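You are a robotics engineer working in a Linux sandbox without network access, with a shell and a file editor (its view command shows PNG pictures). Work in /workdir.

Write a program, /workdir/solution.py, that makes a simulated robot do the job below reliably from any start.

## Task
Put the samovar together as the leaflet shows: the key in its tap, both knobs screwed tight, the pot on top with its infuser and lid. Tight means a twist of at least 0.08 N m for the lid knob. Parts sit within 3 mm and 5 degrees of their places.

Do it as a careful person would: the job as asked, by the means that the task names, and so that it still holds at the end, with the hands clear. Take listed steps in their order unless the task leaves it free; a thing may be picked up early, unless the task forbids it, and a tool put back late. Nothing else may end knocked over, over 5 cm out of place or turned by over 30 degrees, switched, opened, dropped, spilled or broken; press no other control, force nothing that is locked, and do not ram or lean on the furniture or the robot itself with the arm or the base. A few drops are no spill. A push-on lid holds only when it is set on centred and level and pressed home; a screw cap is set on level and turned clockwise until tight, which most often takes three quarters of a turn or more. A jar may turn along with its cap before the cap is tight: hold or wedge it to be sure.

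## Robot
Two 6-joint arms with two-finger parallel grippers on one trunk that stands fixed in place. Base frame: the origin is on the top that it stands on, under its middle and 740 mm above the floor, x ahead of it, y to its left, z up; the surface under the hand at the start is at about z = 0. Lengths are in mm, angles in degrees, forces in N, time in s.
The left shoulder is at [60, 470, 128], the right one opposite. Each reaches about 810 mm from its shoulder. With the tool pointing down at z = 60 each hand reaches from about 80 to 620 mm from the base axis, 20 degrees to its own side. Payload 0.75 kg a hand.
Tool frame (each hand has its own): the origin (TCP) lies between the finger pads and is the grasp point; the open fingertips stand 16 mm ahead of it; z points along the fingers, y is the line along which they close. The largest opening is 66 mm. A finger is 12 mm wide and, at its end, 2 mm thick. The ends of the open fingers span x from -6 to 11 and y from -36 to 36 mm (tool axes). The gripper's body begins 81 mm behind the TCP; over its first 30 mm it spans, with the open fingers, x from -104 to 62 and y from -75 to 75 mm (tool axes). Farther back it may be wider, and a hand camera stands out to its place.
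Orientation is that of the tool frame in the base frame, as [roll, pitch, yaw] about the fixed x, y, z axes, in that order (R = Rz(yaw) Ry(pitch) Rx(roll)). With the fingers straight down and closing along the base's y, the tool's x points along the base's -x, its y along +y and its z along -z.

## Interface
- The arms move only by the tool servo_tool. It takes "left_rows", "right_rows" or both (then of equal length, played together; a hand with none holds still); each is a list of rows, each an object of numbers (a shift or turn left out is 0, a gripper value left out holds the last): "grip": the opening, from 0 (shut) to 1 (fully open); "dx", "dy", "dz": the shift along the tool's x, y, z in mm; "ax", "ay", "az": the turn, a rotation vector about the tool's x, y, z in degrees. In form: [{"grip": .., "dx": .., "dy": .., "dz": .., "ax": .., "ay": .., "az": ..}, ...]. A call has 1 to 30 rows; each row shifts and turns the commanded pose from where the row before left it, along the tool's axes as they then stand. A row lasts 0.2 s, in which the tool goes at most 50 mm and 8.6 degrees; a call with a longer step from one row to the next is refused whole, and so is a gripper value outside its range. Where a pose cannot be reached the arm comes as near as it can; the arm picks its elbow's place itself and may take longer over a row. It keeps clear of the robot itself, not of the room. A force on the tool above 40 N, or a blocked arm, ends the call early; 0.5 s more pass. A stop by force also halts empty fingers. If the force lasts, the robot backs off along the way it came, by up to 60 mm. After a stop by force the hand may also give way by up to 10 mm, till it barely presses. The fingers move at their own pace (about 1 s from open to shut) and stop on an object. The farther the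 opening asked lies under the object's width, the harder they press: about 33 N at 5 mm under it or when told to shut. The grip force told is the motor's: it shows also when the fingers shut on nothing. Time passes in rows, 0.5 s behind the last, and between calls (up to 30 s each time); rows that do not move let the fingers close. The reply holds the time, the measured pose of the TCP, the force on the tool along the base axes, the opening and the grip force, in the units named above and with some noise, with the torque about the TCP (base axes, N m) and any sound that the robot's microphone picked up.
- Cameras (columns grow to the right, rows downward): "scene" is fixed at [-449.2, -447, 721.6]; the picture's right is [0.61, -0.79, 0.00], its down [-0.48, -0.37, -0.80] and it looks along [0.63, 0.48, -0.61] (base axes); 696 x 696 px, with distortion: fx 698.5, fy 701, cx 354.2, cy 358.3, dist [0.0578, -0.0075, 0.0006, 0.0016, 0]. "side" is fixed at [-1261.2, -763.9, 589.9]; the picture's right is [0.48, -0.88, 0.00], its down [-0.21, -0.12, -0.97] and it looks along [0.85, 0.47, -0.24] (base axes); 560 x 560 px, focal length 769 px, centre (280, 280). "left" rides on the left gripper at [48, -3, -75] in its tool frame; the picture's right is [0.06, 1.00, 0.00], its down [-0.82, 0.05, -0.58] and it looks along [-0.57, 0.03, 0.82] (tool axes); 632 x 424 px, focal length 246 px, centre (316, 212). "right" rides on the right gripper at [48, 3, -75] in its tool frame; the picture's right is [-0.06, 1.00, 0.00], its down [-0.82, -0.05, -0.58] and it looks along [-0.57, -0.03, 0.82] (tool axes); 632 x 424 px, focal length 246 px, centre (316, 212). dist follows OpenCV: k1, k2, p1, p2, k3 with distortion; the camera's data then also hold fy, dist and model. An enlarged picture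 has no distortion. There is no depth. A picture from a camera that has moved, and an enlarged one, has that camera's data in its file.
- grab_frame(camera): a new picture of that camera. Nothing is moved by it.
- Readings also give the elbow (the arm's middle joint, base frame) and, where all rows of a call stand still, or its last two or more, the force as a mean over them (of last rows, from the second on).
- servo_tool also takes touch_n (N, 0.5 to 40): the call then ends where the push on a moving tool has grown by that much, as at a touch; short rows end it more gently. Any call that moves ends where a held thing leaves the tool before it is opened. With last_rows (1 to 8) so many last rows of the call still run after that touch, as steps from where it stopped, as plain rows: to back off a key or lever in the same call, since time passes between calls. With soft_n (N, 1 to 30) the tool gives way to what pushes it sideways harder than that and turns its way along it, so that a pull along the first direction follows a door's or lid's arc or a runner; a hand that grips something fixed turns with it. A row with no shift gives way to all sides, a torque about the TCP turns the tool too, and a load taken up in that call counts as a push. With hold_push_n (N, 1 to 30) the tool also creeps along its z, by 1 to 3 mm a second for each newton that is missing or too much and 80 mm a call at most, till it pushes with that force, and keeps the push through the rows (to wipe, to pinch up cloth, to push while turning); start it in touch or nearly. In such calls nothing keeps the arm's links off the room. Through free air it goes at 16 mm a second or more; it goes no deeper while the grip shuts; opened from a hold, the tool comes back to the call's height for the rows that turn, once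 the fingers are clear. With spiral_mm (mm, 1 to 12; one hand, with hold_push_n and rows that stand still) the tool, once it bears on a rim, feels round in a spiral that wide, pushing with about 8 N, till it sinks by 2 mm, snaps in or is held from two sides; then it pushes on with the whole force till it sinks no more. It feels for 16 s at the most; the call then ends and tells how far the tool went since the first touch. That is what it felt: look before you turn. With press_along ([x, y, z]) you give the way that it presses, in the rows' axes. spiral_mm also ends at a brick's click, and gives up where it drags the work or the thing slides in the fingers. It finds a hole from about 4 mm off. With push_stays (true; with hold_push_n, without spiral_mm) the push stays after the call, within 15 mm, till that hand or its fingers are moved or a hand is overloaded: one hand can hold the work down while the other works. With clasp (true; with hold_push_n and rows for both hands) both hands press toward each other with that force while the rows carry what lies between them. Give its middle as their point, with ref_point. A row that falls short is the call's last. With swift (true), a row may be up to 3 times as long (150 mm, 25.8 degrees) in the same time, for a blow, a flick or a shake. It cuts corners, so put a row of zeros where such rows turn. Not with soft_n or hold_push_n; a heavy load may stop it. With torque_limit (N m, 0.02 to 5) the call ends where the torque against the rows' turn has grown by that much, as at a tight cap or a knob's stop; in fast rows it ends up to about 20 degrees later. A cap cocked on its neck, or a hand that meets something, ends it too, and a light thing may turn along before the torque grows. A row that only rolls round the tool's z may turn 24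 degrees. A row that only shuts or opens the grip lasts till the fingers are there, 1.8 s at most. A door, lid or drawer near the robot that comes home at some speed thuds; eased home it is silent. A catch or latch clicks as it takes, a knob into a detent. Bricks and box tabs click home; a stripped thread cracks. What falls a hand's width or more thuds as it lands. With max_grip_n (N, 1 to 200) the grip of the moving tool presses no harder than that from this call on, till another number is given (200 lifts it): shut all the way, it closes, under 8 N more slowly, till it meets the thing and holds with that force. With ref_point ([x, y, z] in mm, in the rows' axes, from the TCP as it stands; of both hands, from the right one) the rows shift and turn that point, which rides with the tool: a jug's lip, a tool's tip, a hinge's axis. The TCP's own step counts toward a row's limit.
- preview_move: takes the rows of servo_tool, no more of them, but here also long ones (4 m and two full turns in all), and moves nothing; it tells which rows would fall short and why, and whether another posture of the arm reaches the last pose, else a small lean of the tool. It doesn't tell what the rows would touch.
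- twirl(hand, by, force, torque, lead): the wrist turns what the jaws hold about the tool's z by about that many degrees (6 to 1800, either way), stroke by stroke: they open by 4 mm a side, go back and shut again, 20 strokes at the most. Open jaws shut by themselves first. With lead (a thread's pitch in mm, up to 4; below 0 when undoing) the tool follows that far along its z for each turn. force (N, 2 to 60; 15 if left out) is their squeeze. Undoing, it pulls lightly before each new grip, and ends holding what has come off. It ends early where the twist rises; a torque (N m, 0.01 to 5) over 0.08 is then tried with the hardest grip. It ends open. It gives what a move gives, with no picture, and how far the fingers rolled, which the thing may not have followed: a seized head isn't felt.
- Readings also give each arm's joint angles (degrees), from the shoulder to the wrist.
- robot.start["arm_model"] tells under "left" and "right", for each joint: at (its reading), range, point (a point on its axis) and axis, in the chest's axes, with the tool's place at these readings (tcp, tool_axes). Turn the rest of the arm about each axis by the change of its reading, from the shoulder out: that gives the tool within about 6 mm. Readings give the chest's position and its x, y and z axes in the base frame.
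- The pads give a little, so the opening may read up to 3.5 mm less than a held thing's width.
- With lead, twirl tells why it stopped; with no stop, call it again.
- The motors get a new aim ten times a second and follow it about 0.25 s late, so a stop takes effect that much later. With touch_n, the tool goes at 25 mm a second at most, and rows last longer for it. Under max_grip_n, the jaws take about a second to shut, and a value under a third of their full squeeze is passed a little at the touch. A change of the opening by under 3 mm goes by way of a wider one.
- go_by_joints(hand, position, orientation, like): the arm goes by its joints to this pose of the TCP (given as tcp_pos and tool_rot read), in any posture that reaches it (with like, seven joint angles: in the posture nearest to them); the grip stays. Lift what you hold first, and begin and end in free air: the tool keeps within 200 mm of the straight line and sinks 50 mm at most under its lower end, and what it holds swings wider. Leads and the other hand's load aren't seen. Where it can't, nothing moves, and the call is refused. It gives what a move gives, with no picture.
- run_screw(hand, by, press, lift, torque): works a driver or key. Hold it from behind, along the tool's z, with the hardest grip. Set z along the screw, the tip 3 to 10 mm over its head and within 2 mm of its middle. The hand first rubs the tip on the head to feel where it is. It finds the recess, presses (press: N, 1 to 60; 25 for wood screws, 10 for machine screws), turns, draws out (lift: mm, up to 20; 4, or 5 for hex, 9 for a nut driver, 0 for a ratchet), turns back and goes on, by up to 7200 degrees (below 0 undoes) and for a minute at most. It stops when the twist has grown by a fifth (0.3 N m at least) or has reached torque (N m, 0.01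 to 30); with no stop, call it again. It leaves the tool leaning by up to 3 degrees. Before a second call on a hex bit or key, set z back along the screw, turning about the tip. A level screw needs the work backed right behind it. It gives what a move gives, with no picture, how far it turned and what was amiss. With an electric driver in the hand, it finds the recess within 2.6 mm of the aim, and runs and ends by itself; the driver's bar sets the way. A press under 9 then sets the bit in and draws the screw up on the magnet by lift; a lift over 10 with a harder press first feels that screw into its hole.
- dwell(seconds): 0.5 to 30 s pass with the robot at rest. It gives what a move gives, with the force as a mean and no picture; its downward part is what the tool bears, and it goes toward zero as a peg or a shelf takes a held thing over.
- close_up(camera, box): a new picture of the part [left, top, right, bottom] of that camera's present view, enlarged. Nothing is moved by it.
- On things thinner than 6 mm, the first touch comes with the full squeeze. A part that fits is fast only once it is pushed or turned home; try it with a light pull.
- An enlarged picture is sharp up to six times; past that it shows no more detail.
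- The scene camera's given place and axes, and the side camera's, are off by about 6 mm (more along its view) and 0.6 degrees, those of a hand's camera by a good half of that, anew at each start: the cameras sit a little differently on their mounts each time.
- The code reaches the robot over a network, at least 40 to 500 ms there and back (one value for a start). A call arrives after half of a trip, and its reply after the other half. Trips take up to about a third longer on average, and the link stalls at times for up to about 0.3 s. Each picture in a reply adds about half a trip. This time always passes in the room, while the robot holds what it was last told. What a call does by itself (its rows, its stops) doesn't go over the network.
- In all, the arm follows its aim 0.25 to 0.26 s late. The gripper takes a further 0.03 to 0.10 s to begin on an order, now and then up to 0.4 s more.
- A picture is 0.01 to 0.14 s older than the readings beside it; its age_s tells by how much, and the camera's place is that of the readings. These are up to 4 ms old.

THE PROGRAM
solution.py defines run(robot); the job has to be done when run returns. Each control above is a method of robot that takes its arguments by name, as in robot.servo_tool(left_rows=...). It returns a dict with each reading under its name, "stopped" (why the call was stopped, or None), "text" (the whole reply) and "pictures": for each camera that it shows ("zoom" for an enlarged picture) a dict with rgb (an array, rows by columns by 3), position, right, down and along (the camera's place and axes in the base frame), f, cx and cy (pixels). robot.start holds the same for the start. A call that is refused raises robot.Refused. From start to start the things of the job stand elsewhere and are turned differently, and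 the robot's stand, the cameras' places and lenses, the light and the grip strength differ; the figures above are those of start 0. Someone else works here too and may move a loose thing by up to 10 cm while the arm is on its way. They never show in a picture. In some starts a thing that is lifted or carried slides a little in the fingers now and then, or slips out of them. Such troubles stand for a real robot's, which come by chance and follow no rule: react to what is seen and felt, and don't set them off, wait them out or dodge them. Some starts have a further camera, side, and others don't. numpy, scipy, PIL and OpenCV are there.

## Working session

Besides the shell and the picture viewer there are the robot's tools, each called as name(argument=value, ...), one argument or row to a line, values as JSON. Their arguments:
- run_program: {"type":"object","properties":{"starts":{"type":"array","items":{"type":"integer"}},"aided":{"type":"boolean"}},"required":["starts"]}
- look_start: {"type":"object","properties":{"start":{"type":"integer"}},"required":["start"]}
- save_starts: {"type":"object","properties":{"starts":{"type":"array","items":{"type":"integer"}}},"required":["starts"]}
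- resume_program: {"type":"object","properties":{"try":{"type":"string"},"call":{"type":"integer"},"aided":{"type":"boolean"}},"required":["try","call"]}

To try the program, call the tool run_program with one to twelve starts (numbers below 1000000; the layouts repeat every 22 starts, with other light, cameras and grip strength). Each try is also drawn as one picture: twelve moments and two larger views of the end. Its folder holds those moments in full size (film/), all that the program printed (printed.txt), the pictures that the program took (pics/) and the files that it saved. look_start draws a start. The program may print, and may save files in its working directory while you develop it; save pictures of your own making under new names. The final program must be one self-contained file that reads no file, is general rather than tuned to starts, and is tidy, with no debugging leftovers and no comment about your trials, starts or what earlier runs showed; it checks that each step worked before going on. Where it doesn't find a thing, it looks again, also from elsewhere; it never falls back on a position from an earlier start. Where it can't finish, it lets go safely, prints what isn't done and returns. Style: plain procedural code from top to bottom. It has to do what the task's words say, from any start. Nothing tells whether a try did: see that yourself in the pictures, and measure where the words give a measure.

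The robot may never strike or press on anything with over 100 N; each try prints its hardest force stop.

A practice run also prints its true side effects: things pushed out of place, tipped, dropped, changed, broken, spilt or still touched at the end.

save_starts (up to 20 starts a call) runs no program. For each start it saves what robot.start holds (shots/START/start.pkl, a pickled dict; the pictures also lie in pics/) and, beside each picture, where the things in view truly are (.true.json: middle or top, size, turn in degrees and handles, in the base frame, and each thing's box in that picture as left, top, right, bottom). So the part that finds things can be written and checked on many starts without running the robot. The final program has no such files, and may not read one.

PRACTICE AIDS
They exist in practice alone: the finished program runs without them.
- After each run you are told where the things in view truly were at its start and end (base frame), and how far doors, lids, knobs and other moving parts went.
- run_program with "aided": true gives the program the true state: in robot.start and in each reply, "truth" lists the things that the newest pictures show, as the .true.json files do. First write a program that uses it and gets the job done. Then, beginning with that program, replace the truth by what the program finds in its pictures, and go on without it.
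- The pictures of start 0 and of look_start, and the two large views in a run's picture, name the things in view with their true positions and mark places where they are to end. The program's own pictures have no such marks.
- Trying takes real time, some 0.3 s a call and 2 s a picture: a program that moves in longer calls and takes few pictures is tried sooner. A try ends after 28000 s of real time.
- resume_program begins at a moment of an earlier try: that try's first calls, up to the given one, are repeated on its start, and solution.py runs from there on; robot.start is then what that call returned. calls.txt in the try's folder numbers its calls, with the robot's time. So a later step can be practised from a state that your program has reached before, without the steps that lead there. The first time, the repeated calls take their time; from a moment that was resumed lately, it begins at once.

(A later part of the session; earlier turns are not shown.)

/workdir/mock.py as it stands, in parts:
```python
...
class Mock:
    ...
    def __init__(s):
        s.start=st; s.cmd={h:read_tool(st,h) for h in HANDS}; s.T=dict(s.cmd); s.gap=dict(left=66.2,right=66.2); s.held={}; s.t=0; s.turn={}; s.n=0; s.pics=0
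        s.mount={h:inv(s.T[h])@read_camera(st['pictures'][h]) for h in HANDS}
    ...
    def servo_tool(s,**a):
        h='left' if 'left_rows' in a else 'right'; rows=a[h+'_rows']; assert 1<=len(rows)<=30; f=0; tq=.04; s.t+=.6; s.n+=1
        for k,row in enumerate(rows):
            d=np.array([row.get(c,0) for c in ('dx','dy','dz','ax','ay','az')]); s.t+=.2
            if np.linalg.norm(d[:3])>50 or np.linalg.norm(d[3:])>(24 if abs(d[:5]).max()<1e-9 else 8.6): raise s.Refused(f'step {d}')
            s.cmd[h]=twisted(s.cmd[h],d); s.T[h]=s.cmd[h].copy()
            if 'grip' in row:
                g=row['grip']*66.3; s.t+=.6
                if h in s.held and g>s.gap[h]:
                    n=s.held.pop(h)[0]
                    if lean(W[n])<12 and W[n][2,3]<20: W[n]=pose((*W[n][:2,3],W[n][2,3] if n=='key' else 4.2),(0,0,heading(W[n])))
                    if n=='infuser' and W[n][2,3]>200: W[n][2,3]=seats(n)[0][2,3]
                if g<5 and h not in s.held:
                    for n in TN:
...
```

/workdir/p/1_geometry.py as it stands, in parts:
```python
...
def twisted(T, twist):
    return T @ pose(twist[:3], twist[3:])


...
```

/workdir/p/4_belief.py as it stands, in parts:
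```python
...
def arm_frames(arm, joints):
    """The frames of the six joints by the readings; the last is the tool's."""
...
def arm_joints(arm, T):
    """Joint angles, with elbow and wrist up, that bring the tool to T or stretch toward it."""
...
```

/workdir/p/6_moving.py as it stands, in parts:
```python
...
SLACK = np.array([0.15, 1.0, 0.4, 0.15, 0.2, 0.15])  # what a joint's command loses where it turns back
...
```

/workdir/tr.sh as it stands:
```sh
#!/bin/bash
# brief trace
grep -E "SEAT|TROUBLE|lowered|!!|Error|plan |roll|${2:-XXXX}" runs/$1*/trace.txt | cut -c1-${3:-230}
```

```bash
cd /workdir; python - <<'E'
s=open('mock.py').read()
s=s.replace("s.cmd[h]=twisted(s.cmd[h],d); s.T[h]=s.cmd[h].copy()",
"s.cmd[h]=twisted(s.cmd[h],d); A=_C['cell'][h]; qc=arm_joints(A,s.cmd[h]); s.q[h]=np.clip(s.q.get(h,qc),qc-SLACK/2,qc+SLACK/2); s.T[h]=arm_frames(A,s.q[h])[-1]")
s=s.replace("s.turn={};","s.turn={}; s.q={};")
open('mock.py','w').write(s)
E
timeout 400 python mock.py 0; grep -E "SEAT|TROUBLE|lowered|plan|turn" /tmp/mock/trace.txt | cut -c1-150; grep -h settle runs/018*/trace.txt | awk '{print $3}' | sort -n | uniq -c
```

```text
calls 362 pics 170 sim 787 cpu 41 {'pot': ([244.0, 15.0, 220.0], -90), 'pot lid': ([244.0, 16.0, 295.0], -166), 'crown': ([243.0, 15.0, 198.0], -166), 'infuser': ([243.0, 16.0, 257.0], 24), 'left knob': ([243.0, -41.0, 186.0], 53), 'right knob': ([243.0, 71.0, 187.0], -77), 'lid': ([243.0, 15.0, 176.0], -92), 'key': ([128.0, 15.0, 80.0], 90), 'body': ([243.0, 15.0, 0.0], -90)} {'right knob': np.float64(1447.0618942067413), 'left knob': np.float64(1447.6919332680648)} dict_keys([]) []
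[41] plan left key tilt 0 joints [-87.5   1.6 123.    0.   55.3  88.5]
[54] turn left key 180 joints [-81.2  32.5  67.1  -0.   80.4 -81.2]
[81] lowered 0.0
[85] SEAT key [-0. -0.  0.  0.] lean 0.2 lidyaw -86.0 TRUTH 
[85] plan left lid tilt -10 joints [-49.1  -3.1 132.2  -1.8  41.    8.1]
[96] turn left lid 0 joints [-68.7  31.3  53.4   1.5  85.5  -8.7]
[115] lowered -0.0
[119] SEAT lid [ 0.1  0.  -0.  -0. ] lean 0.3 lidyaw -0.0 TRUTH 
[120] plan left left knob tilt 0 joints [-82.7  -5.3 136.7  -0.   48.6   7.3]
[132] turn left left knob 110 joints [-65.4  27.2  59.5  -0.   93.3   4.6]
[150] lowered 0.0
[154] SEAT left knob [   0.   -0.    0. -110.] lean 0.3 lidyaw -0.0 TRUTH 
[222] SEAT left knob [-0.  -0.5 -0.1 -0.9] lean 0.2 lidyaw -0.9 TRUTH 
[222] plan left right knob tilt 15 joints [-79.4  -4.2 137.6  -1.3  61.6  -3.6]
[234] turn left right knob -120 joints [ -66.9   41.6   38.2   -9.2   88.3 -142.5]
[259] lowered -0.0
[265] SEAT right knob [ -0.1   0.1  -0.  119. ] lean 0.5 lidyaw -1.0 TRUTH 
[336] SEAT right knob [-0.   1.1 -0.2 -1.8] lean 0.5 lidyaw -1.8 TRUTH 
[336] plan right crown tilt -10 joints [ 65.7  -5.3 134.4  12.6  48.  -77.5]
[348] turn right crown 10 joints [65.7 37.  40.4 -1.8 92.7 10.6]
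[378] lowered 0.0
[384] SEAT crown [ -0.1   0.2   0.  -11.9] lean 0.5 lidyaw -1.9 TRUTH 
[385] plan right pot tilt -30 joints [ 35.7  -6.9 130.4  33.3  38.6 -66.3]
[398] turn right pot 0 joints [67.9 24.2 51.1  3.6 74.9 -6.9]
[426] lowered 0.0
[431] SEAT pot [ 0.   0.3  0.  -0. ] lean 0.5 lidyaw -1.9 TRUTH 
[432] plan right infuser tilt -30 joints [ 88.5  21.5 105.5 -22.   75.8 143.4]
[445] turn right infuser -160 joints [70.4 24.5 50.2 -2.8 75.4  5.5]
[484] lowered 0.0
[490] SEAT infuser [  0.3   0.2   0.  160. ] lean 0.5 lidyaw -1.9 TRUTH 
[491] plan right pot lid tilt -30 joints [  26.3    5.9  131.2   27.6   63.6 -140.7]
[503] turn right pot lid 10 joints [69.1 26.2 44.1  0.4 79.7 -0.7]
[526] lowered -0.0
[530] SEAT pot lid [ -0.1   0.    0.  -10. ] lean 0.5 lidyaw -1.9 TRUTH 
      4 0
     34 1
     26 2
     19 3
      8 4
      3 5
      2 7
      4 8
      2 9
     14 10
```

run_program(
  starts=[1,2,4,7,8,9,10,11,12,15,16,17],
  aided=true,
)

```text
start 1: the program ran to its end; ended at 986 s after 656 calls; force stops 0; side effects: none; picture: runs/019_start1/film.png
truly, at the start (base frame, mm): brass samovar middle [216.0, -2.0, 92.0], turned -90.0 degrees; tap key middle [52.0, 229.0, 38.0], turned -102.0 degrees; samovar lid middle [210.0, 250.0, 26.0], turned -102.0 degrees; samovar crown middle [112.0, -308.0, 24.0], turned -85.0 degrees; flowered samovar pot middle [270.0, -259.0, 44.0], turned -85.0 degrees; tea infuser middle [158.0, -210.0, 26.0], turned -85.0 degrees; china pot lid middle [203.0, -332.0, 21.0], turned -85.0 degrees; lid knob middle [91.0, 338.0, 18.0], turned -102.0 degrees; lid knob middle [80.0, 284.0, 18.0], turned -102.0 degrees; samovar leaflet middle [498.0, 278.0, 133.0], turned -95.0 degrees; green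 tray middle [188.0, -265.0, 7.0], turned -85.0 degrees; green tray middle [162.0, 261.0, 15.0], turned -102.0 degrees
truly, at the end (base frame, mm): brass samovar middle [216.0, -2.0, 92.0], turned -90.0 degrees; tap key middle [136.0, -2.0, 110.0], turned -89.0 degrees; samovar lid middle [252.0, -2.0, 198.0], turned -92.0 degrees; samovar crown middle [252.0, -3.0, 217.0], turned -3.0 degrees; flowered samovar pot middle [252.0, -5.0, 260.0], turned -90.0 degrees; tea infuser middle [253.0, -3.0, 280.0], turned 166.0 degrees; china pot lid middle [252.0, -4.0, 312.0], turned -164.0 degrees; lid knob middle [251.0, -58.0, 200.0], turned 70.0 degrees; lid knob middle [254.0, 54.0, 200.0], turned -76.0 degrees; green tray middle [188.0, -265.0, 7.0], turned -85.0 degrees; green tray middle [162.0, 261.0, 15.0], turned -102.0 degrees; samovar leaflet middle [498.0, 278.0, 133.0], turned -95.0 degrees

start 2: the program ran to its end; ended at 1221 s after 771 calls; force stops 0; side effects: none; picture: runs/019_start2/film.png
truly, at the start (base frame, mm): brass samovar middle [200.0, 29.0, 92.0], turned -91.0 degrees; tap key middle [26.0, 221.0, 38.0], turned -87.0 degrees; samovar lid middle [173.0, 284.0, 26.0], turned -87.0 degrees; samovar crown middle [70.0, -275.0, 24.0], turned -85.0 degrees; flowered samovar pot middle [228.0, -229.0, 44.0], turned -85.0 degrees; tea infuser middle [117.0, -178.0, 26.0], turned -85.0 degrees; china pot lid middle [160.0, -301.0, 21.0], turned -85.0 degrees; lid knob middle [35.0, 337.0, 18.0], turned -87.0 degrees; lid knob middle [38.0, 282.0, 18.0], turned -87.0 degrees; samovar leaflet middle [495.0, 285.0, 133.0], turned -88.0 degrees; green tray middle [147.0, -234.0, 7.0], turned -85.0 degrees; green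 tray middle [123.0, 281.0, 15.0], turned -87.0 degrees
truly, at the end (base frame, mm): brass samovar middle [200.0, 29.0, 92.0], turned -91.0 degrees; tap key middle [121.0, 30.0, 110.0], turned 89.0 degrees; samovar lid middle [237.0, 27.0, 198.0], turned -95.0 degrees; samovar crown middle [237.0, 27.0, 217.0], turned -178.0 degrees; flowered samovar pot middle [237.0, 25.0, 260.0], turned -93.0 degrees; tea infuser middle [236.0, 26.0, 280.0], turned 10.0 degrees; china pot lid middle [236.0, 25.0, 312.0], turned -178.0 degrees; lid knob middle [233.0, -29.0, 200.0], turned 88.0 degrees; lid knob middle [242.0, 83.0, 200.0], turned -55.0 degrees; green tray middle [124.0, 283.0, 15.0], turned -87.0 degrees; green tray middle [147.0, -234.0, 7.0], turned -85.0 degrees; samovar leaflet middle [495.0, 285.0, 133.0], turned -88.0 degrees
pot lid it is no longer where it was

start 4: the program ran to its end; ended at 264 s after 163 calls; force stops 0; side effects: none; picture: runs/019_start4/film.png
truly, at the start (base frame, mm): brass samovar middle [205.0, 24.0, 92.0], turned -91.0 degrees; tap key middle [37.0, 233.0, 38.0], turned -87.0 degrees; samovar lid middle [183.0, 297.0, 26.0], turned -87.0 degrees; samovar crown middle [94.0, -283.0, 24.0], turned -89.0 degrees; flowered samovar pot middle [255.0, -246.0, 44.0], turned -89.0 degrees; tea infuser middle [147.0, -189.0, 26.0], turned -89.0 degrees; china pot lid middle [183.0, -314.0, 21.0], turned -89.0 degrees; lid knob middle [45.0, 348.0, 18.0], turned -87.0 degrees; lid knob middle [48.0, 293.0, 18.0], turned -87.0 degrees; samovar leaflet middle [467.0, 244.0, 133.0], turned -81.0 degrees; green tray middle [133.0, 294.0, 15.0], turned -87.0 degrees; green tray middle [173.0, -246.0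, 7.0], turned -89.0 degrees
truly, at the end (base frame, mm): brass samovar middle [205.0, 24.0, 92.0], turned -91.0 degrees; tap key middle [37.0, 234.0, 38.0], turned -87.0 degrees; samovar lid middle [184.0, 298.0, 26.0], turned -87.0 degrees; samovar crown middle [94.0, -283.0, 24.0], turned -89.0 degrees; flowered samovar pot middle [255.0, -246.0, 44.0], turned -89.0 degrees; tea infuser middle [147.0, -189.0, 26.0], turned -89.0 degrees; china pot lid middle [183.0, -314.0, 21.0], turned -89.0 degrees; lid knob middle [46.0, 350.0, 18.0], turned -87.0 degrees; lid knob middle [49.0, 295.0, 18.0], turned -87.0 degrees; green tray middle [134.0, 295.0, 15.0], turned -87.0 degrees; green tray middle [173.0, -246.0, 7.0], turned -89.0 degrees
key stopped in row 9 (left hand): the held thing left the tool; the commanded pose is now the measured one
key it was not found
key it was not found
key it was not found

start 7: the program ran to its end; ended at 445 s after 239 calls; force stops 0; side effects: urn tray a tipped; urn tray a is still touched; picture: runs/019_start7/film.png
truly, at the start (base frame, mm): brass samovar middle [210.0, 9.0, 92.0], turned -90.0 degrees; tap key middle [34.0, 204.0, 38.0], turned -81.0 degrees; samovar lid middle [174.0, 281.0, 26.0], turned -81.0 degrees; samovar crown middle [78.0, -270.0, 24.0], turned -94.0 degrees; flowered samovar pot middle [242.0, -248.0, 44.0], turned -94.0 degrees; tea infuser middle [139.0, -181.0, 26.0], turned -94.0 degrees; china pot lid middle [164.0, -309.0, 21.0], turned -94.0 degrees; lid knob middle [32.0, 320.0, 18.0], turned -81.0 degrees; lid knob middle [40.0, 266.0, 18.0], turned -81.0 degrees; samovar leaflet middle [504.0, 319.0, 133.0], turned -78.0 degrees; green tray middle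 [160.0, -241.0, 7.0], turned -94.0 degrees; green tray middle [125.0, 274.0, 15.0], turned -81.0 degrees
truly, at the end (base frame, mm): brass samovar middle [210.0, 9.0, 92.0], turned -90.0 degrees; tap key middle [131.0, 9.0, 110.0], turned 91.0 degrees; samovar lid middle [246.0, 10.0, 198.0], turned -90.0 degrees; samovar crown middle [78.0, -270.0, 24.0], turned -94.0 degrees; flowered samovar pot middle [242.0, -248.0, 44.0], turned -94.0 degrees; tea infuser middle [139.0, -181.0, 26.0], turned -94.0 degrees; china pot lid middle [164.0, -309.0, 21.0], turned -94.0 degrees; lid knob middle [210.0, 416.0, 38.0], turned 137.0 degrees; lid knob middle [219.0, 437.0, 25.0], turned 91.0 degrees; green tray middle [226.0, 353.0, 161.0], turned 12.0 degrees; samovar leaflet middle [504.0, 319.0, 133.0], turned -78.0 degrees; green tray middle [160.0, -241.0, 7.0], turned -94.0 degrees
left knob the samovar is no longer where it was
left knob the samovar was not found
left knob the samovar was not found
left knob the samovar was not found

start 8: the program ran to its end; ended at 1077 s after 669 calls; force stops 0; side effects: none; picture: runs/019_start8/film.png
truly, at the start (base frame, mm): brass samovar middle [201.0, 11.0, 92.0], turned -93.0 degrees; tap key middle [54.0, 208.0, 38.0], turned -93.0 degrees; samovar lid middle [206.0, 255.0, 26.0], turned -93.0 degrees; samovar crown middle [70.0, -274.0, 24.0], turned -96.0 degrees; flowered samovar pot middle [234.0, -258.0, 44.0], turned -96.0 degrees; tea infuser middle [134.0, -188.0, 26.0], turned -96.0 degrees; china pot lid middle [154.0, -316.0, 21.0], turned -96.0 degrees; lid knob middle [75.0, 322.0, 18.0], turned -93.0 degrees; lid knob middle [72.0, 267.0, 18.0], turned -93.0 degrees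; samovar leaflet middle [520.0, 302.0, 133.0], turned -72.0 degrees; green tray middle [156.0, 257.0, 15.0], turned -93.0 degrees; green tray middle [153.0, -248.0, 7.0], turned -96.0 degrees
truly, at the end (base frame, mm): brass samovar middle [201.0, 11.0, 92.0], turned -92.0 degrees; tap key middle [122.0, 14.0, 110.0], turned -92.0 degrees; samovar lid middle [239.0, 10.0, 198.0], turned -94.0 degrees; samovar crown middle [239.0, 9.0, 217.0], turned -68.0 degrees; flowered samovar pot middle [240.0, 8.0, 260.0], turned -92.0 degrees; tea infuser middle [241.0, 10.0, 280.0], turned 1.0 degrees; china pot lid middle [241.0, 9.0, 312.0], turned 172.0 degrees; lid knob middle [235.0, -46.0, 200.0], turned 81.0 degrees; lid knob middle [243.0, 66.0, 200.0], turned -59.0 degrees; green tray middle [153.0, -248.0, 7.0], turned -96.0 degrees; green tray middle [156.0, 258.0, 15.0], turned -93.0 degrees; samovar leaflet middle [520.0, 302.0, 133.0], turned -72.0 degrees

start 9: the program ran to its end; ended at 468 s after 234 calls; force stops 0; side effects: none; picture: runs/019_start9/film.png
truly, at the start (base frame, mm): brass samovar middle [216.0, -11.0, 92.0], turned -91.0 degrees; tap key middle [53.0, 210.0, 38.0], turned -81.0 degrees; samovar lid middle [192.0, 287.0, 26.0], turned -81.0 degrees; samovar crown middle [78.0, -308.0, 24.0], turned -83.0 degrees; flowered samovar pot middle [235.0, -255.0, 44.0], turned -83.0 degrees; tea infuser middle [122.0, -209.0, 26.0], turned -83.0 degrees; china pot lid middle [169.0, -330.0, 21.0], turned -83.0 degrees; lid knob middle [50.0, 326.0, 18.0], turned -81.0 degrees; lid knob middle [58.0, 272.0, 18.0], turned -81.0 degrees; green tray middle [153.0, -263.0, 7.0], turned -83.0 degrees; green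 tray middle [143.0, 280.0, 15.0], turned -81.0 degrees; samovar leaflet middle [480.0, 324.0, 133.0], turned -95.0 degrees
truly, at the end (base frame, mm): brass samovar middle [216.0, -11.0, 92.0], turned -91.0 degrees; tap key middle [137.0, -10.0, 110.0], turned 89.0 degrees; samovar lid middle [252.0, -12.0, 198.0], turned -92.0 degrees; samovar crown middle [78.0, -308.0, 24.0], turned -83.0 degrees; flowered samovar pot middle [235.0, -255.0, 44.0], turned -83.0 degrees; tea infuser middle [122.0, -209.0, 26.0], turned -83.0 degrees; china pot lid middle [169.0, -330.0, 21.0], turned -83.0 degrees; lid knob middle [50.0, 328.0, 18.0], turned -82.0 degrees; lid knob middle [253.0, 44.0, 202.0], turned 10.0 degrees; green tray middle [153.0, -263.0, 7.0], turned -83.0 degrees; green tray middle [143.0, 281.0, 15.0], turned -82.0 degrees; samovar leaflet middle [480.0, 324.0, 133.0], turned -95.0 degrees
left knob it is no longer where it was
~~~~^^^^^^^^^^^^
  File "solution.py", line 493, in where
    return locate(cell, name)[0]
           ~~~~~~^^^^^^^^^^^^
  File "solution.py", line 485, in locate
    parent, T, own = cell['parent'][name], cell['pose'][name], np.eye(6)
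                     ~~~~~~~~~~~~~~^^^^^^
KeyError: 'left knob'

start 10: the program ran to its end; ended at 1297 s after 748 calls; force stops 0; side effects: none; picture: runs/019_start10/film.png
truly, at the start (base frame, mm): brass samovar middle [217.0, -11.0, 92.0], turned -91.0 degrees; tap key middle [72.0, 210.0, 38.0], turned -85.0 degrees; samovar lid middle [217.0, 277.0, 26.0], turned -85.0 degrees; samovar crown middle [78.0, -280.0, 24.0], turned -90.0 degrees; flowered samovar pot middle [240.0, -246.0, 44.0], turned -90.0 degrees; tea infuser middle [133.0, -187.0, 26.0], turned -90.0 degrees; china pot lid middle [166.0, -313.0, 21.0], turned -90.0 degrees; lid knob middle [77.0, 325.0, 18.0], turned -85.0 degrees; lid knob middle [82.0, 271.0, 18.0], turned -85.0 degrees; samovar leaflet middle [520.0, 252.0, 133.0], turned -85.0 degrees; green tray middle [158.0, -245.0, 7.0], turned -90.0 degrees; green tray middle [167.0, 272.0, 15.0], turned -85.0 degrees
truly, at the end (base frame, mm): brass samovar middle [217.0, -11.0, 92.0], turned -91.0 degrees; tap key middle [138.0, -10.0, 110.0], turned 89.0 degrees; samovar lid middle [255.0, -12.0, 198.0], turned -94.0 degrees; samovar crown middle [255.0, -12.0, 217.0], turned -92.0 degrees; flowered samovar pot middle [256.0, -12.0, 260.0], turned -92.0 degrees; tea infuser middle [257.0, -11.0, 280.0], turned 19.0 degrees; china pot lid middle [257.0, -11.0, 312.0], turned 39.0 degrees; lid knob middle [251.0, -68.0, 200.0], turned 89.0 degrees; lid knob middle [259.0, 44.0, 200.0], turned -64.0 degrees; green tray middle [167.0, 274.0, 15.0], turned -86.0 degrees; green tray middle [158.0, -245.0, 7.0], turned -90.0 degrees; samovar leaflet middle [520.0, 252.0, 133.0], turned -85.0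 degrees
crown it is no longer where it was

start 11: the program ran to its end; ended at 1117 s after 756 calls; force stops 0; side effects: none; picture: runs/019_start11/film.png
truly, at the start (base frame, mm): brass samovar middle [198.0, 29.0, 92.0], turned -92.0 degrees; tap key middle [73.0, 219.0, 38.0], turned -83.0 degrees; samovar lid middle [216.0, 291.0, 26.0], turned -83.0 degrees; samovar crown middle [77.0, -289.0, 24.0], turned -91.0 degrees; flowered samovar pot middle [239.0, -259.0, 44.0], turned -91.0 degrees; tea infuser middle [133.0, -197.0, 26.0], turned -91.0 degrees; china pot lid middle [164.0, -324.0, 21.0], turned -91.0 degrees; lid knob middle [75.0, 335.0, 18.0], turned -83.0 degrees; lid knob middle [81.0, 280.0, 18.0], turned -83.0 degrees; samovar leaflet middle [495.0, 242.0, 133.0], turned -99.0 degrees; green tray middle [157.0, -256.0, 7.0], turned -91.0 degrees; green tray middle [166.0, 285.0, 15.0], turned -83.0 degrees
truly, at the end (base frame, mm): brass samovar middle [198.0, 28.0, 92.0], turned -93.0 degrees; tap key middle [119.0, 32.0, 110.0], turned 87.0 degrees; samovar lid middle [234.0, 26.0, 198.0], turned -95.0 degrees; samovar crown middle [234.0, 25.0, 217.0], turned 177.0 degrees; flowered samovar pot middle [233.0, 26.0, 260.0], turned -91.0 degrees; tea infuser middle [233.0, 27.0, 280.0], turned 158.0 degrees; china pot lid middle [233.0, 27.0, 312.0], turned -173.0 degrees; lid knob middle [229.0, -30.0, 200.0], turned 66.0 degrees; lid knob middle [239.0, 81.0, 200.0], turned -72.0 degrees; green tray middle [166.0, 286.0, 15.0], turned -84.0 degrees; green tray middle [157.0, -256.0, 7.0], turned -91.0 degrees; samovar leaflet middle [495.0, 242.0, 133.0], turned -99.0 degrees
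lid it does not sit right

start 12: the program ran to its end; ended at 588 s after 357 calls; force stops 0; side effects: none; picture: runs/019_start12/film.png
truly, at the start (base frame, mm): brass samovar middle [203.0, 32.0, 92.0], turned -87.0 degrees; tap key middle [41.0, 237.0, 38.0], turned -91.0 degrees; samovar lid middle [192.0, 290.0, 26.0], turned -91.0 degrees; samovar crown middle [83.0, -281.0, 24.0], turned -85.0 degrees; flowered samovar pot middle [241.0, -233.0, 44.0], turned -85.0 degrees; tea infuser middle [129.0, -183.0, 26.0], turned -85.0 degrees; china pot lid middle [173.0, -306.0, 21.0], turned -85.0 degrees; lid knob middle [58.0, 352.0, 18.0], turned -91.0 degrees; lid knob middle [57.0, 297.0, 18.0], turned -91.0 degrees; samovar leaflet middle [488.0, 336.0, 133.0], turned -87.0 degrees; green tray middle [142.0, 291.0, 15.0], turned -91.0 degrees; green tray middle [159.0, -239.0, 7.0], turned -85.0 degrees
truly, at the end (base frame, mm): brass samovar middle [203.0, 32.0, 92.0], turned -87.0 degrees; tap key middle [124.0, 28.0, 110.0], turned 92.0 degrees; samovar lid middle [238.0, 35.0, 198.0], turned -89.0 degrees; samovar crown middle [83.0, -281.0, 24.0], turned -85.0 degrees; flowered samovar pot middle [241.0, -233.0, 44.0], turned -85.0 degrees; tea infuser middle [129.0, -183.0, 26.0], turned -85.0 degrees; china pot lid middle [173.0, -306.0, 21.0], turned -85.0 degrees; lid knob middle [59.0, 355.0, 18.0], turned -91.0 degrees; lid knob middle [237.0, 91.0, 200.0], turned -53.0 degrees; green tray middle [143.0, 293.0, 15.0], turned -91.0 degrees; green tray middle [159.0, -239.0, 7.0], turned -85.0 degrees; samovar leaflet middle [488.0, 336.0, 133.0], turned -87.0 degrees; folded teal t-shirt middle [184.0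, 771.0, 30.0], turned -89.0 degrees
right knob a pose was out of reach
right knob a pose was out of reach
right knob a pose was out of reach
right knob a pose was out of reach

start 15: the program ran to its end; ended at 563 s after 292 calls; force stops 0; side effects: none; picture: runs/019_start15/film.png
truly, at the start (base frame, mm): brass samovar middle [197.0, -2.0, 92.0], turned -94.0 degrees; tap key middle [36.0, 228.0, 38.0], turned -93.0 degrees; samovar lid middle [188.0, 276.0, 26.0], turned -93.0 degrees; samovar crown middle [90.0, -305.0, 24.0], turned -85.0 degrees; flowered samovar pot middle [249.0, -258.0, 44.0], turned -85.0 degrees; tea infuser middle [137.0, -208.0, 26.0], turned -85.0 degrees; china pot lid middle [180.0, -331.0, 21.0], turned -85.0 degrees; lid knob middle [56.0, 342.0, 18.0], turned -93.0 degrees; lid knob middle [53.0, 287.0, 18.0], turned -93.0 degrees; samovar leaflet middle [505.0, 268.0, 133.0], turned -101.0 degrees; green tray middle [167.0, -264.0, 7.0], turned -85.0 degrees; green tray middle [138.0, 279.0, 15.0], turned -93.0 degrees
truly, at the end (base frame, mm): brass samovar middle [197.0, -2.0, 92.0], turned -94.0 degrees; tap key middle [118.0, 3.0, 110.0], turned 86.0 degrees; samovar lid middle [233.0, -4.0, 198.0], turned -103.0 degrees; samovar crown middle [90.0, -305.0, 24.0], turned -85.0 degrees; flowered samovar pot middle [249.0, -258.0, 44.0], turned -85.0 degrees; tea infuser middle [137.0, -208.0, 26.0], turned -85.0 degrees; china pot lid middle [180.0, -331.0, 21.0], turned -85.0 degrees; lid knob middle [56.0, 344.0, 18.0], turned -93.0 degrees; lid knob middle [245.0, 51.0, 200.0], turned -70.0 degrees; green tray middle [167.0, -264.0, 7.0], turned -85.0 degrees; green tray middle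 [138.0, 280.0, 15.0], turned -93.0 degrees; samovar leaflet middle [505.0, 268.0, 133.0], turned -101.0 degrees
left knob it is no longer where it was
~~~~^^^^^^^^^^^^
  File "solution.py", line 493, in where
    return locate(cell, name)[0]
           ~~~~~~^^^^^^^^^^^^
  File "solution.py", line 485, in locate
    parent, T, own = cell['parent'][name], cell['pose'][name], np.eye(6)
                     ~~~~~~~~~~~~~~^^^^^^
KeyError: 'left knob'

start 16: the program ran to its end; ended at 732 s after 471 calls; force stops 0; side effects: none; picture: runs/019_start16/film.png
truly, at the start (base frame, mm): brass samovar middle [202.0, 37.0, 92.0], turned -91.0 degrees; tap key middle [59.0, 234.0, 38.0], turned -89.0 degrees; samovar lid middle [208.0, 293.0, 26.0], turned -89.0 degrees; samovar crown middle [93.0, -321.0, 24.0], turned -76.0 degrees; flowered samovar pot middle [242.0, -248.0, 44.0], turned -76.0 degrees; tea infuser middle [124.0, -217.0, 26.0], turned -76.0 degrees; china pot lid middle [187.0, -331.0, 21.0], turned -76.0 degrees; lid knob middle [71.0, 350.0, 18.0], turned -89.0 degrees; lid knob middle [73.0, 295.0, 18.0], turned -89.0 degrees; samovar leaflet middle [505.0, 251.0, 133.0], turned -82.0 degrees; green tray middle [158.0, 292.0, 15.0], turned -89.0 degrees; green tray middle [162.0, -267.0, 7.0], turned -76.0 degrees
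truly, at the end (base frame, mm): brass samovar middle [202.0, 37.0, 92.0], turned -91.0 degrees; tap key middle [123.0, 38.0, 110.0], turned 89.0 degrees; samovar lid middle [238.0, 35.0, 198.0], turned -94.0 degrees; samovar crown middle [93.0, -321.0, 24.0], turned -76.0 degrees; flowered samovar pot middle [242.0, -248.0, 44.0], turned -76.0 degrees; tea infuser middle [124.0, -217.0, 26.0], turned -76.0 degrees; china pot lid middle [187.0, -331.0, 21.0], turned -76.0 degrees; lid knob middle [234.0, -21.0, 202.0], turned 152.0 degrees; lid knob middle [242.0, 91.0, 200.0], turned -69.0 degrees; green tray middle [158.0, 292.0, 15.0], turned -89.0 degrees; samovar leaflet middle [505.0, 251.0, 133.0], turned -82.0 degrees; green tray middle [162.0, -267.0, 7.0], turned -76.0 degrees
right knob it is no longer where it was
~~~^^^^^^^^^^^^
  File "solution.py", line 493, in where
    return locate(cell, name)[0]
           ~~~~~~^^^^^^^^^^^^
  File "solution.py", line 485, in locate
    parent, T, own = cell['parent'][name], cell['pose'][name], np.eye(6)
                     ~~~~~~~~~~~~~~^^^^^^
KeyError: 'right knob'

start 17: the program ran to its end; ended at 597 s after 382 calls; force stops 0; side effects: urn knob0 is still touched; picture: runs/019_start17/film.png
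truly, at the start (base frame, mm): brass samovar middle [233.0, 2.0, 92.0], turned -92.0 degrees; tap key middle [36.0, 234.0, 38.0], turned -95.0 degrees; samovar lid middle [190.0, 277.0, 26.0], turned -95.0 degrees; samovar crown middle [112.0, -308.0, 24.0], turned -87.0 degrees; flowered samovar pot middle [272.0, -267.0, 44.0], turned -87.0 degrees; tea infuser middle [163.0, -213.0, 26.0], turned -87.0 degrees; china pot lid middle [201.0, -337.0, 21.0], turned -87.0 degrees; lid knob middle [60.0, 348.0, 18.0], turned -95.0 degrees; lid knob middle [55.0, 293.0, 18.0], turned -95.0 degrees; samovar leaflet middle [491.0, 334.0, 133.0], turned -85.0 degrees; green tray middle [190.0, -269.0, 7.0], turned -87.0 degrees; green tray middle [140.0, 281.0, 15.0], turned -95.0 degrees
truly, at the end (base frame, mm): brass samovar middle [233.0, 2.0, 92.0], turned -92.0 degrees; tap key middle [153.0, 6.0, 110.0], turned -92.0 degrees; samovar lid middle [269.0, 2.0, 198.0], turned -93.0 degrees; samovar crown middle [112.0, -308.0, 24.0], turned -87.0 degrees; flowered samovar pot middle [272.0, -267.0, 44.0], turned -87.0 degrees; tea infuser middle [163.0, -213.0, 26.0], turned -87.0 degrees; china pot lid middle [201.0, -337.0, 21.0], turned -87.0 degrees; lid knob middle [61.0, 353.0, 24.0], turned -95.0 degrees; lid knob middle [271.0, 58.0, 200.0], turned -66.0 degrees; green tray middle [140.0, 282.0, 15.0], turned -95.0 degrees; green tray middle [190.0, -269.0, 7.0], turned -87.0 degrees; samovar leaflet middle [491.0, 334.0, 133.0], turned -85.0 degrees; folded teal t-shirt middle [183.0, 771.0, 30.0], turned -89.0 degrees; folded teal t-shirt middle [189.0, 777.0, 10.0], turned -91.0 degrees
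right knob a pose was out of reach
right knob a pose was out of reach
right knob a pose was out of reach
right knob a pose was out of reach
```

```bash
cd /workdir; ls runs/019_start1; for s in 1 2; do echo == $s; ./tr.sh 019_start$s/ XXXX 200 | grep -v roll; done
```

```text
calls.txt
film
film.png
log.pkl
pics
printed.txt
solution.py
trace.txt
== 1
== 2grep: runs/019_start1/*/trace.txt: No such file or directory
grep: runs/019_start2/*/trace.txt: No such file or directory
```

View /workdir/runs/019_start1/film.png

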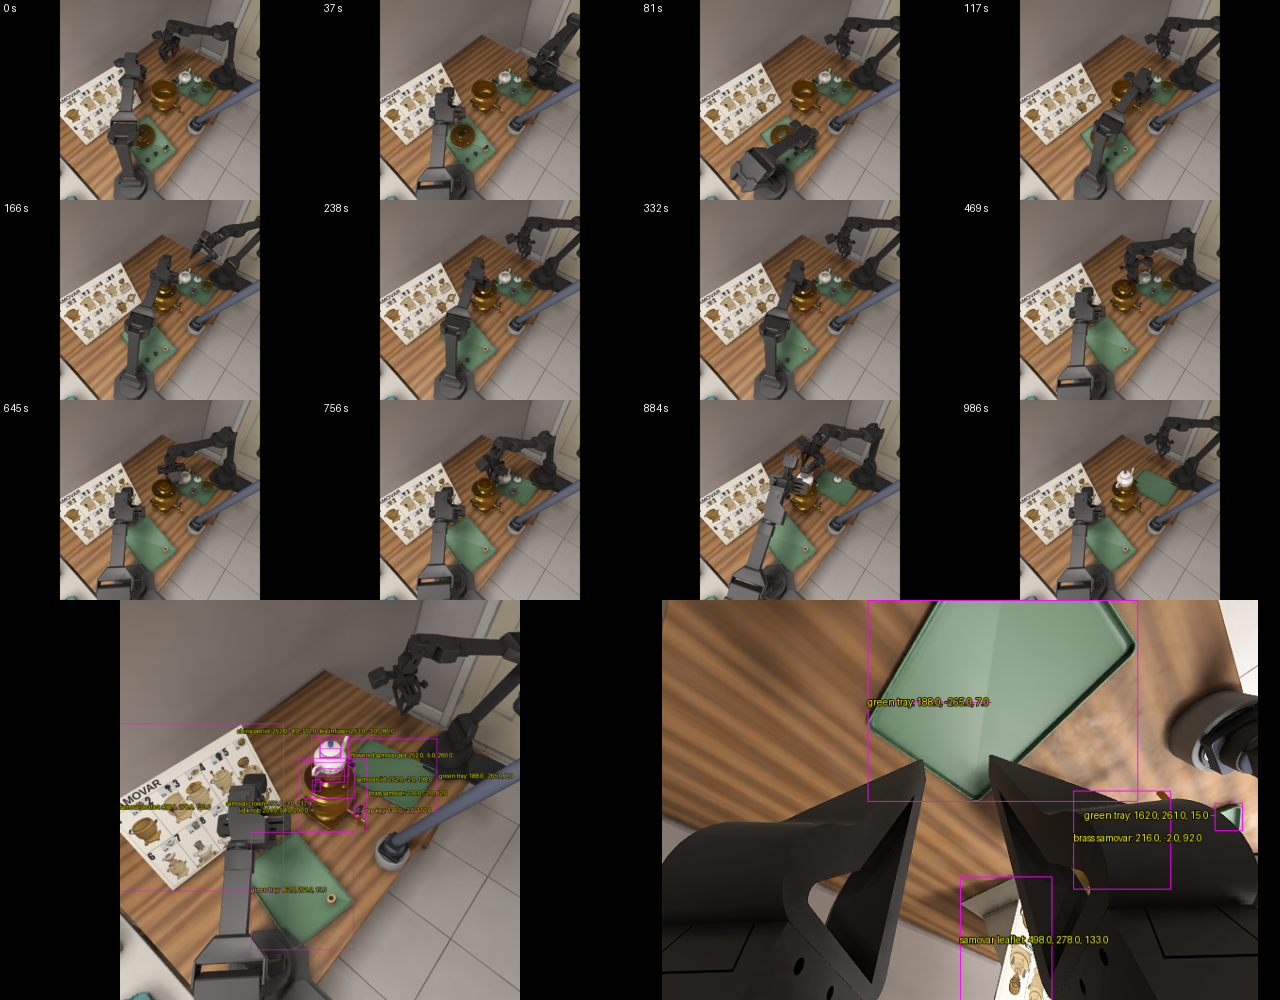

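```bash
cd /workdir; cat > tr.sh <<'E'
#!/bin/bash
# brief trace: tr.sh RUN START [regex] [width]
grep -E "SEAT|TROUBLE|lowered|!!|Error|${3:-XXXX}" runs/$1_start$2/trace.txt | grep -v "the torque grew" | cut -c1-${4:-200}
E
echo == 4; grep -n -E "plan|gap|TROUBLE|!!|confirm|settle" runs/019_start4/trace.txt | cut -c1-220 | head -50
```

```text
== 4
8:[6] confirm left lid True [187.  291.    4.2] (array([178.3, 293.3,   4.2]), np.float64(-85.6))
12:[7] confirm left key True [ 33.  227.    8.2] (array([ 33.9, 226.8,   8.2]), np.float64(94.8))
14:[8] confirm left left knob False [131.  185.    4.2] 
16:[9] confirm left left knob False [111.  183.    4.2] 
18:[10] confirm left right knob False [131.  185.    4.2] 
20:[11] confirm left right knob False [111.  183.    4.2] 
23:[14] confirm left left knob True [ 43.  289.    4.2] (array([ 43.9, 288.5,   4.2]), np.float64(-0.0))
25:[15] confirm left right knob False [ 29.  203.    4.2] 
27:[16] confirm left right knob True [ 43.  341.    4.2] (array([ 39.3, 343.3,   4.2]), np.float64(-0.0))
34:[21] confirm right pot True [ 241.  -249.     4.2] (array([ 258.8, -256.4,    4.2]), np.float64(-92.0))
36:[22] confirm right crown False [  97.  -285.     4.2] 
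38:[23] confirm right crown False [249.  -25.    4.2] 
40:[24] confirm right crown False [237.  -45.    4.2] 
42:[25] confirm right pot lid True [ 183.  -321.     4.2] (array([ 183.1, -320.4,    4.2]), np.float64(0.0))
44:[26] confirm right infuser True [ 155.  -195.     4.2] (array([ 155. , -194. ,    4.1]), np.float64(-0.0))
47:[29] confirm right crown True [  97.  -291.     4.2] (array([  98.2, -287.6,    4.2]), np.float64(0.0))
53:[33] confirm left body True [237.  19.   0.] (array([237.,  20.,  -0.]), np.float64(-90.5))
69:[48] plan left key tilt 0 joints [-97.1  -0.9 125.6   0.8  53.8  78.2]
71:[50] gap left 45.6 45.1 0.1
75:[54] settle 2 miss [ 0.5  0.   6.2 -0.1 -0.  -0.2]
77:[59] settle 3 miss [-0.7  0.9  1.  -0.2 -0.  -0.1]
78:[70] settle 10 miss [-0.2  0.6 -0.7 -0.1  0.  -0. ]
79:[71] gap left 0 32.6 27.0
80:[72] !! servo_tool stopped in row 9 (left hand): the held thing left the tool; the commanded pose is now the measured one ['stopped in row 9 (left hand): the held thing left the tool; the commanded pose is now the mea
81:[72] TROUBLE key stopped in row 9 (left hand): the held thing left the tool; the commanded pose is now the measured one [('tap key', [37.0, 234.0, 38.0], 0)]
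82:[73] gap left 0 0.0 19.7
83:[74] gap left 45.6 45.1 0.1
88:[78] confirm left key False [ 65.  203.    8.2] 
94:[83] confirm left key False [ 47.  189.    8.2] 
99:[86] confirm left key False [211.  229.    8.2] 
103:[87] confirm left key False [225.  199.    8.2] 
108:[90] confirm left key False [153.  407.    8.2] 
113:[93] confirm left key False [173.  179.    8.2] 
117:[94] confirm left key False [119.  177.    8.2] 
121:[95] confirm left key False [133.  183.    8.2] 
126:[98] confirm left key False [385.  319.    8.2] 
129:[102] TROUBLE key it was not found [('tap key', [37.0, 234.0, 38.0], 0)]
130:[103] gap left 45.6 45.1 0.0
135:[107] confirm left key False [ 65.  205.    8.2] 
140:[110] confirm left key False [ 87.  363.    8.2] 
144:[111] confirm left key False [ 61.  359.    8.2] 
149:[114] confirm left key False [ 47.  189.    8.2] 
154:[117] confirm left key False [223.  197.    8.2] 
158:[118] confirm left key False [209.  229.    8.2] 
162:[119] confirm left key False [143.  197.    8.2] 
167:[122] confirm left key False [153.  407.    8.2] 
172:[125] confirm left key False [175.  179.    8.2] 
176:[126] confirm left key False [119.  177.    8.2] 
180:[127] confirm left key False [133.  183.    8.2] 
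187:[134] confirm left key False [ 23.  359.    8.2] 
```

```bash
cd /workdir; echo == 7; ./tr.sh 019 7 "plan|gap left" | tail -22
```

```text
== 7
[48] plan left key tilt 0 joints [-96.8   4.7 120.7   2.9  55.4  75.2]
[50] gap left 45.6 45.0 0.1
[58] gap left 0 32.5 32.8
[88] lowered -0.5
[89] gap left 45.6 45.5 0.0
[92] SEAT key [0.6 0.3 0.6 0.1] lean 0.6 lidyaw -81.8 TRUTH samov:210,9,0/-90/0 key:131,9,80/91/0
[92] plan left lid tilt -10 joints [-58.2  -8.4 137.3   0.8  41.7  10.8]
[94] gap left 64 63.4 0.0
[111] gap left 0 49.6 33.2
[135] lowered -0.7
[136] gap left 64 64.3 0.1
[139] SEAT lid [-0.4 -0.1 -0.6  0.1] lean 0.2 lidyaw 0.1 TRUTH samov:210,9,0/-90/0 key:131,9,80/91/0 lid:246,10,176/-90/0
[140] plan left left knob tilt 0 joints [-94.5   7.1 125.    2.8  48.7  26.4]
[142] gap left 31 31.3 0.1
[152] gap left 0 22.4 32.7
[160] TROUBLE left knob the samovar is no longer where it was [('lid knob', [224.0, 266.0, 67.0], 138)]
[161] gap left 0 20.7 33.1
[187] TROUBLE left knob the samovar was not found [('lid knob', [219.0, 437.0, 25.0], 115)]
[188] gap left 0 20.6 32.9
[213] TROUBLE left knob the samovar was not found [('lid knob', [219.0, 437.0, 25.0], 115)]
[214] gap left 0 20.6 33.1
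[239] TROUBLE left knob the samovar was not found [('lid knob', [219.0, 437.0, 25.0], 115)]
```

```bash
cd /workdir; grep -A22 "^\[140\] plan" runs/019_start7/trace.txt | cut -c1-200; echo; sed -n 72,100p runs/019_start4/trace.txt | cut -c1-160; ls runs/019_start7/film; grep -n -E "^ *(15[0-9]|14[89])" runs/019_start7/calls.txt | cut -c1-200
```

```text
[140] plan left left knob tilt 0 joints [-94.5   7.1 125.    2.8  48.7  26.4]
[141] travel left [ 40.8 212.   89.2] miss [ 0.3 -2.3 -2.5  0.4 -1.3  0.2]
[142] gap left 31 31.3 0.1
[143]   see left left knob #69 share 0.42 sig 3.7 d [-4.6 -0.8 -0.7] [-1.7  0.6  0.1] 
[144]   see left right knob #70 share 0.80 sig 2.2 d [ 0.4  1.5 -1.9] [-1.   0.6 -0.2] 
[146] settle 2 miss [ 0.3  0.4  4.7  0.1 -0.2 -0.2]
[148]   see left left knob #71 share 0.51 sig 2.4 d [-0.8  0.4 -2.5] [-0.7  0.5 -0. ] 
[149] settle 1 miss [ 0.2 -0.7  4.   0.2  0.3  0. ]
[151] settle 1 miss [ 0.2 -0.3  0.8 -0.2 -0.1  0.2]
[152] gap left 0 22.4 32.7
[154]   see left left knob #72 share 0.40 sig 3.4 d [-2.5 -4.4 -0.8] [-5.3  2.8  0.1] 
[154] turn left left knob 150 joints [-65.8  32.6  52.4   1.6 100.4  -4.4]
[155] travel left [243.3  66.2 251.1] miss [-2.8  3.8  1.4  0.3 -0.4 -0.1]
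[156]   see left left knob #73 share 0.23 sig 2.3 d [-1.5  1.4  2.2] [1.2 0.5 0. ] 
[157]   see left left knob #74 share 0.24 sig 2.5 d [-0.2 -1.2  0.3] [3.5 4.9 0.1] 
[158]   see left left knob #75 share 0.37 sig 3.2 d [  1.5 -13.7   4.1] [-14.2  10.1  -0.2] 
[158]   unseen right lid
[158]   unseen right body
[159]   see left lid #76 share 0.09 sig 1.9 d [-0.6  2.   0.2] [ 0.4 -0.2 -0.6] 
[160]   see left body #77 share 0.03 sig 2.2 d [-3.2 -0.1 -3. ] [ 0.4  0.2 -0.8] 
[160] TROUBLE left knob the samovar is no longer where it was [('lid knob', [224.0, 266.0, 67.0], 138)]
[161] gap left 0 20.7 33.1
[162] travel left [210. 300. 260.] miss [ 2.7  0.   0.6 -0.1 -0.3 -0.4]

[51]   see left key #34 share 0.65 sig 1.4 d [-2.3  0.3  1.7] [-0.2  0.2 -0.2] 
[52]   see left left knob #35 share 0.81 sig 1.2 d [ 0.1  0.3 -1.6] [ 0.8 -0.5 -0.1] 
[52]   see left right knob #36 share 0.74 sig 1.0 d [-0.2  1.4 -2.7] [-0.3 -0.3 -0.1] 
[54] settle 2 miss [ 0.5  0.   6.2 -0.1 -0.  -0.2]
[56]   see left key #37 share 0.63 sig 0.6 d [-0.1  0.2 -0.3] [-0.1 -0.1 -0.1] 
[59] settle 3 miss [-0.7  0.9  1.  -0.2 -0.  -0.1]
[70] settle 10 miss [-0.2  0.6 -0.7 -0.1  0.  -0. ]
[71] gap left 0 32.6 27.0
[72] !! servo_tool stopped in row 9 (left hand): the held thing left the tool; the commanded pose is now the measured one ['stopped in row 9 (left hand): the he
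[72] TROUBLE key stopped in row 9 (left hand): the held thing left the tool; the commanded pose is now the measured one [('tap key', [37.0, 234.0, 38.0], 0)]
[73] gap left 0 0.0 19.7
[74] gap left 45.6 45.1 0.1
[76] travel left [174.  254.3 170.3] miss [-2.8  1.  -2.8 -0.2 -0.  -0.1]
[78]   see left key #38 share 0.13 sig 2.3 d [-4.9 -0.5 -6. ] [ 0.8 -0.8  3.9] search
[78]   see left key #39 share 0.15 sig 2.3 d [-4.6 -8.5 -3.9] [-0.7  1.2 -9. ] search
[78]   see left key #40 share 0.15 sig 3.0 d [-1.6 -7.3  1.9] [-2.8 -0.   3.2] search
[78] confirm left key False [ 65.  203.    8.2] 
[79] travel left [ 78.5 292.8 170.3] miss [ 1.7 -0.5 -2.6 -0.1 -0.6  0.2]
[81] travel left [ 73.3 197.6 170.3] miss [-3.7 -1.3 -4.8  0.1 -0.3  0.6]
[83]   see left key #41 share 0.16 sig 0.7 d [ 2.1 -1.8 -1. ] [-0.5  0.2 -0.6] search
[83]   see left key #42 share 0.13 sig 1.1 d [-0.8 -5.8  1.2] [-0.7  0.6 -3.9] search
[83]   see left key #43 share 0.15 sig 1.1 d [ 0.4 -4.8  2.8] [-0.1 -0.6  1.3] search
[83] confirm left key False [ 47.  189.    8.2] 
[84] travel left [254.1 209.9 170.3] miss [-4.7  0.8 -3.5 -0.1 -0.4 -0.1]
[86]   see left key #44 share 0.14 sig 1.2 d [-4.3 -2.6  2.5] [0.5 0.6 0.2] search
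[86]   see left key #45 share 0.20 sig 3.5 d [  1.9 -10.7  -0.4] [-2.8  1.3  5.4] search
[86]   see left key #46 share 0.15 sig 1.5 d [1.  6.1 1.6] [-0.7  0.9 -4.4] search
[86] confirm left key False [211.  229.    8.2] 
[87]   see left key #47 share 0.17 sig 1.5 d [-0.6 -8.7 -2.3] [-0.1 -1.1 -1.7] search
00_0s.png
01_24s.png
02_44s.png
03_67s.png
04_98s.png
05_129s.png
06_153s.png
07_191s.png
08_241s.png
09_304s.png
10_361s.png
11_445s.png
148:148 261.4 s close_up
149:149 263.1 s servo_tool
150:150 265.2 s servo_tool
151:151 266.6 s servo_tool
152:152 268.0 s servo_tool
153:153 270.9 s servo_tool
154:154 271.4 s close_up
155:155 277.7 s servo_tool
156:156 278.1 s close_up
157:157 278.6 s close_up
158:158 279.2 s close_up
159:159 280.0 s close_up
```

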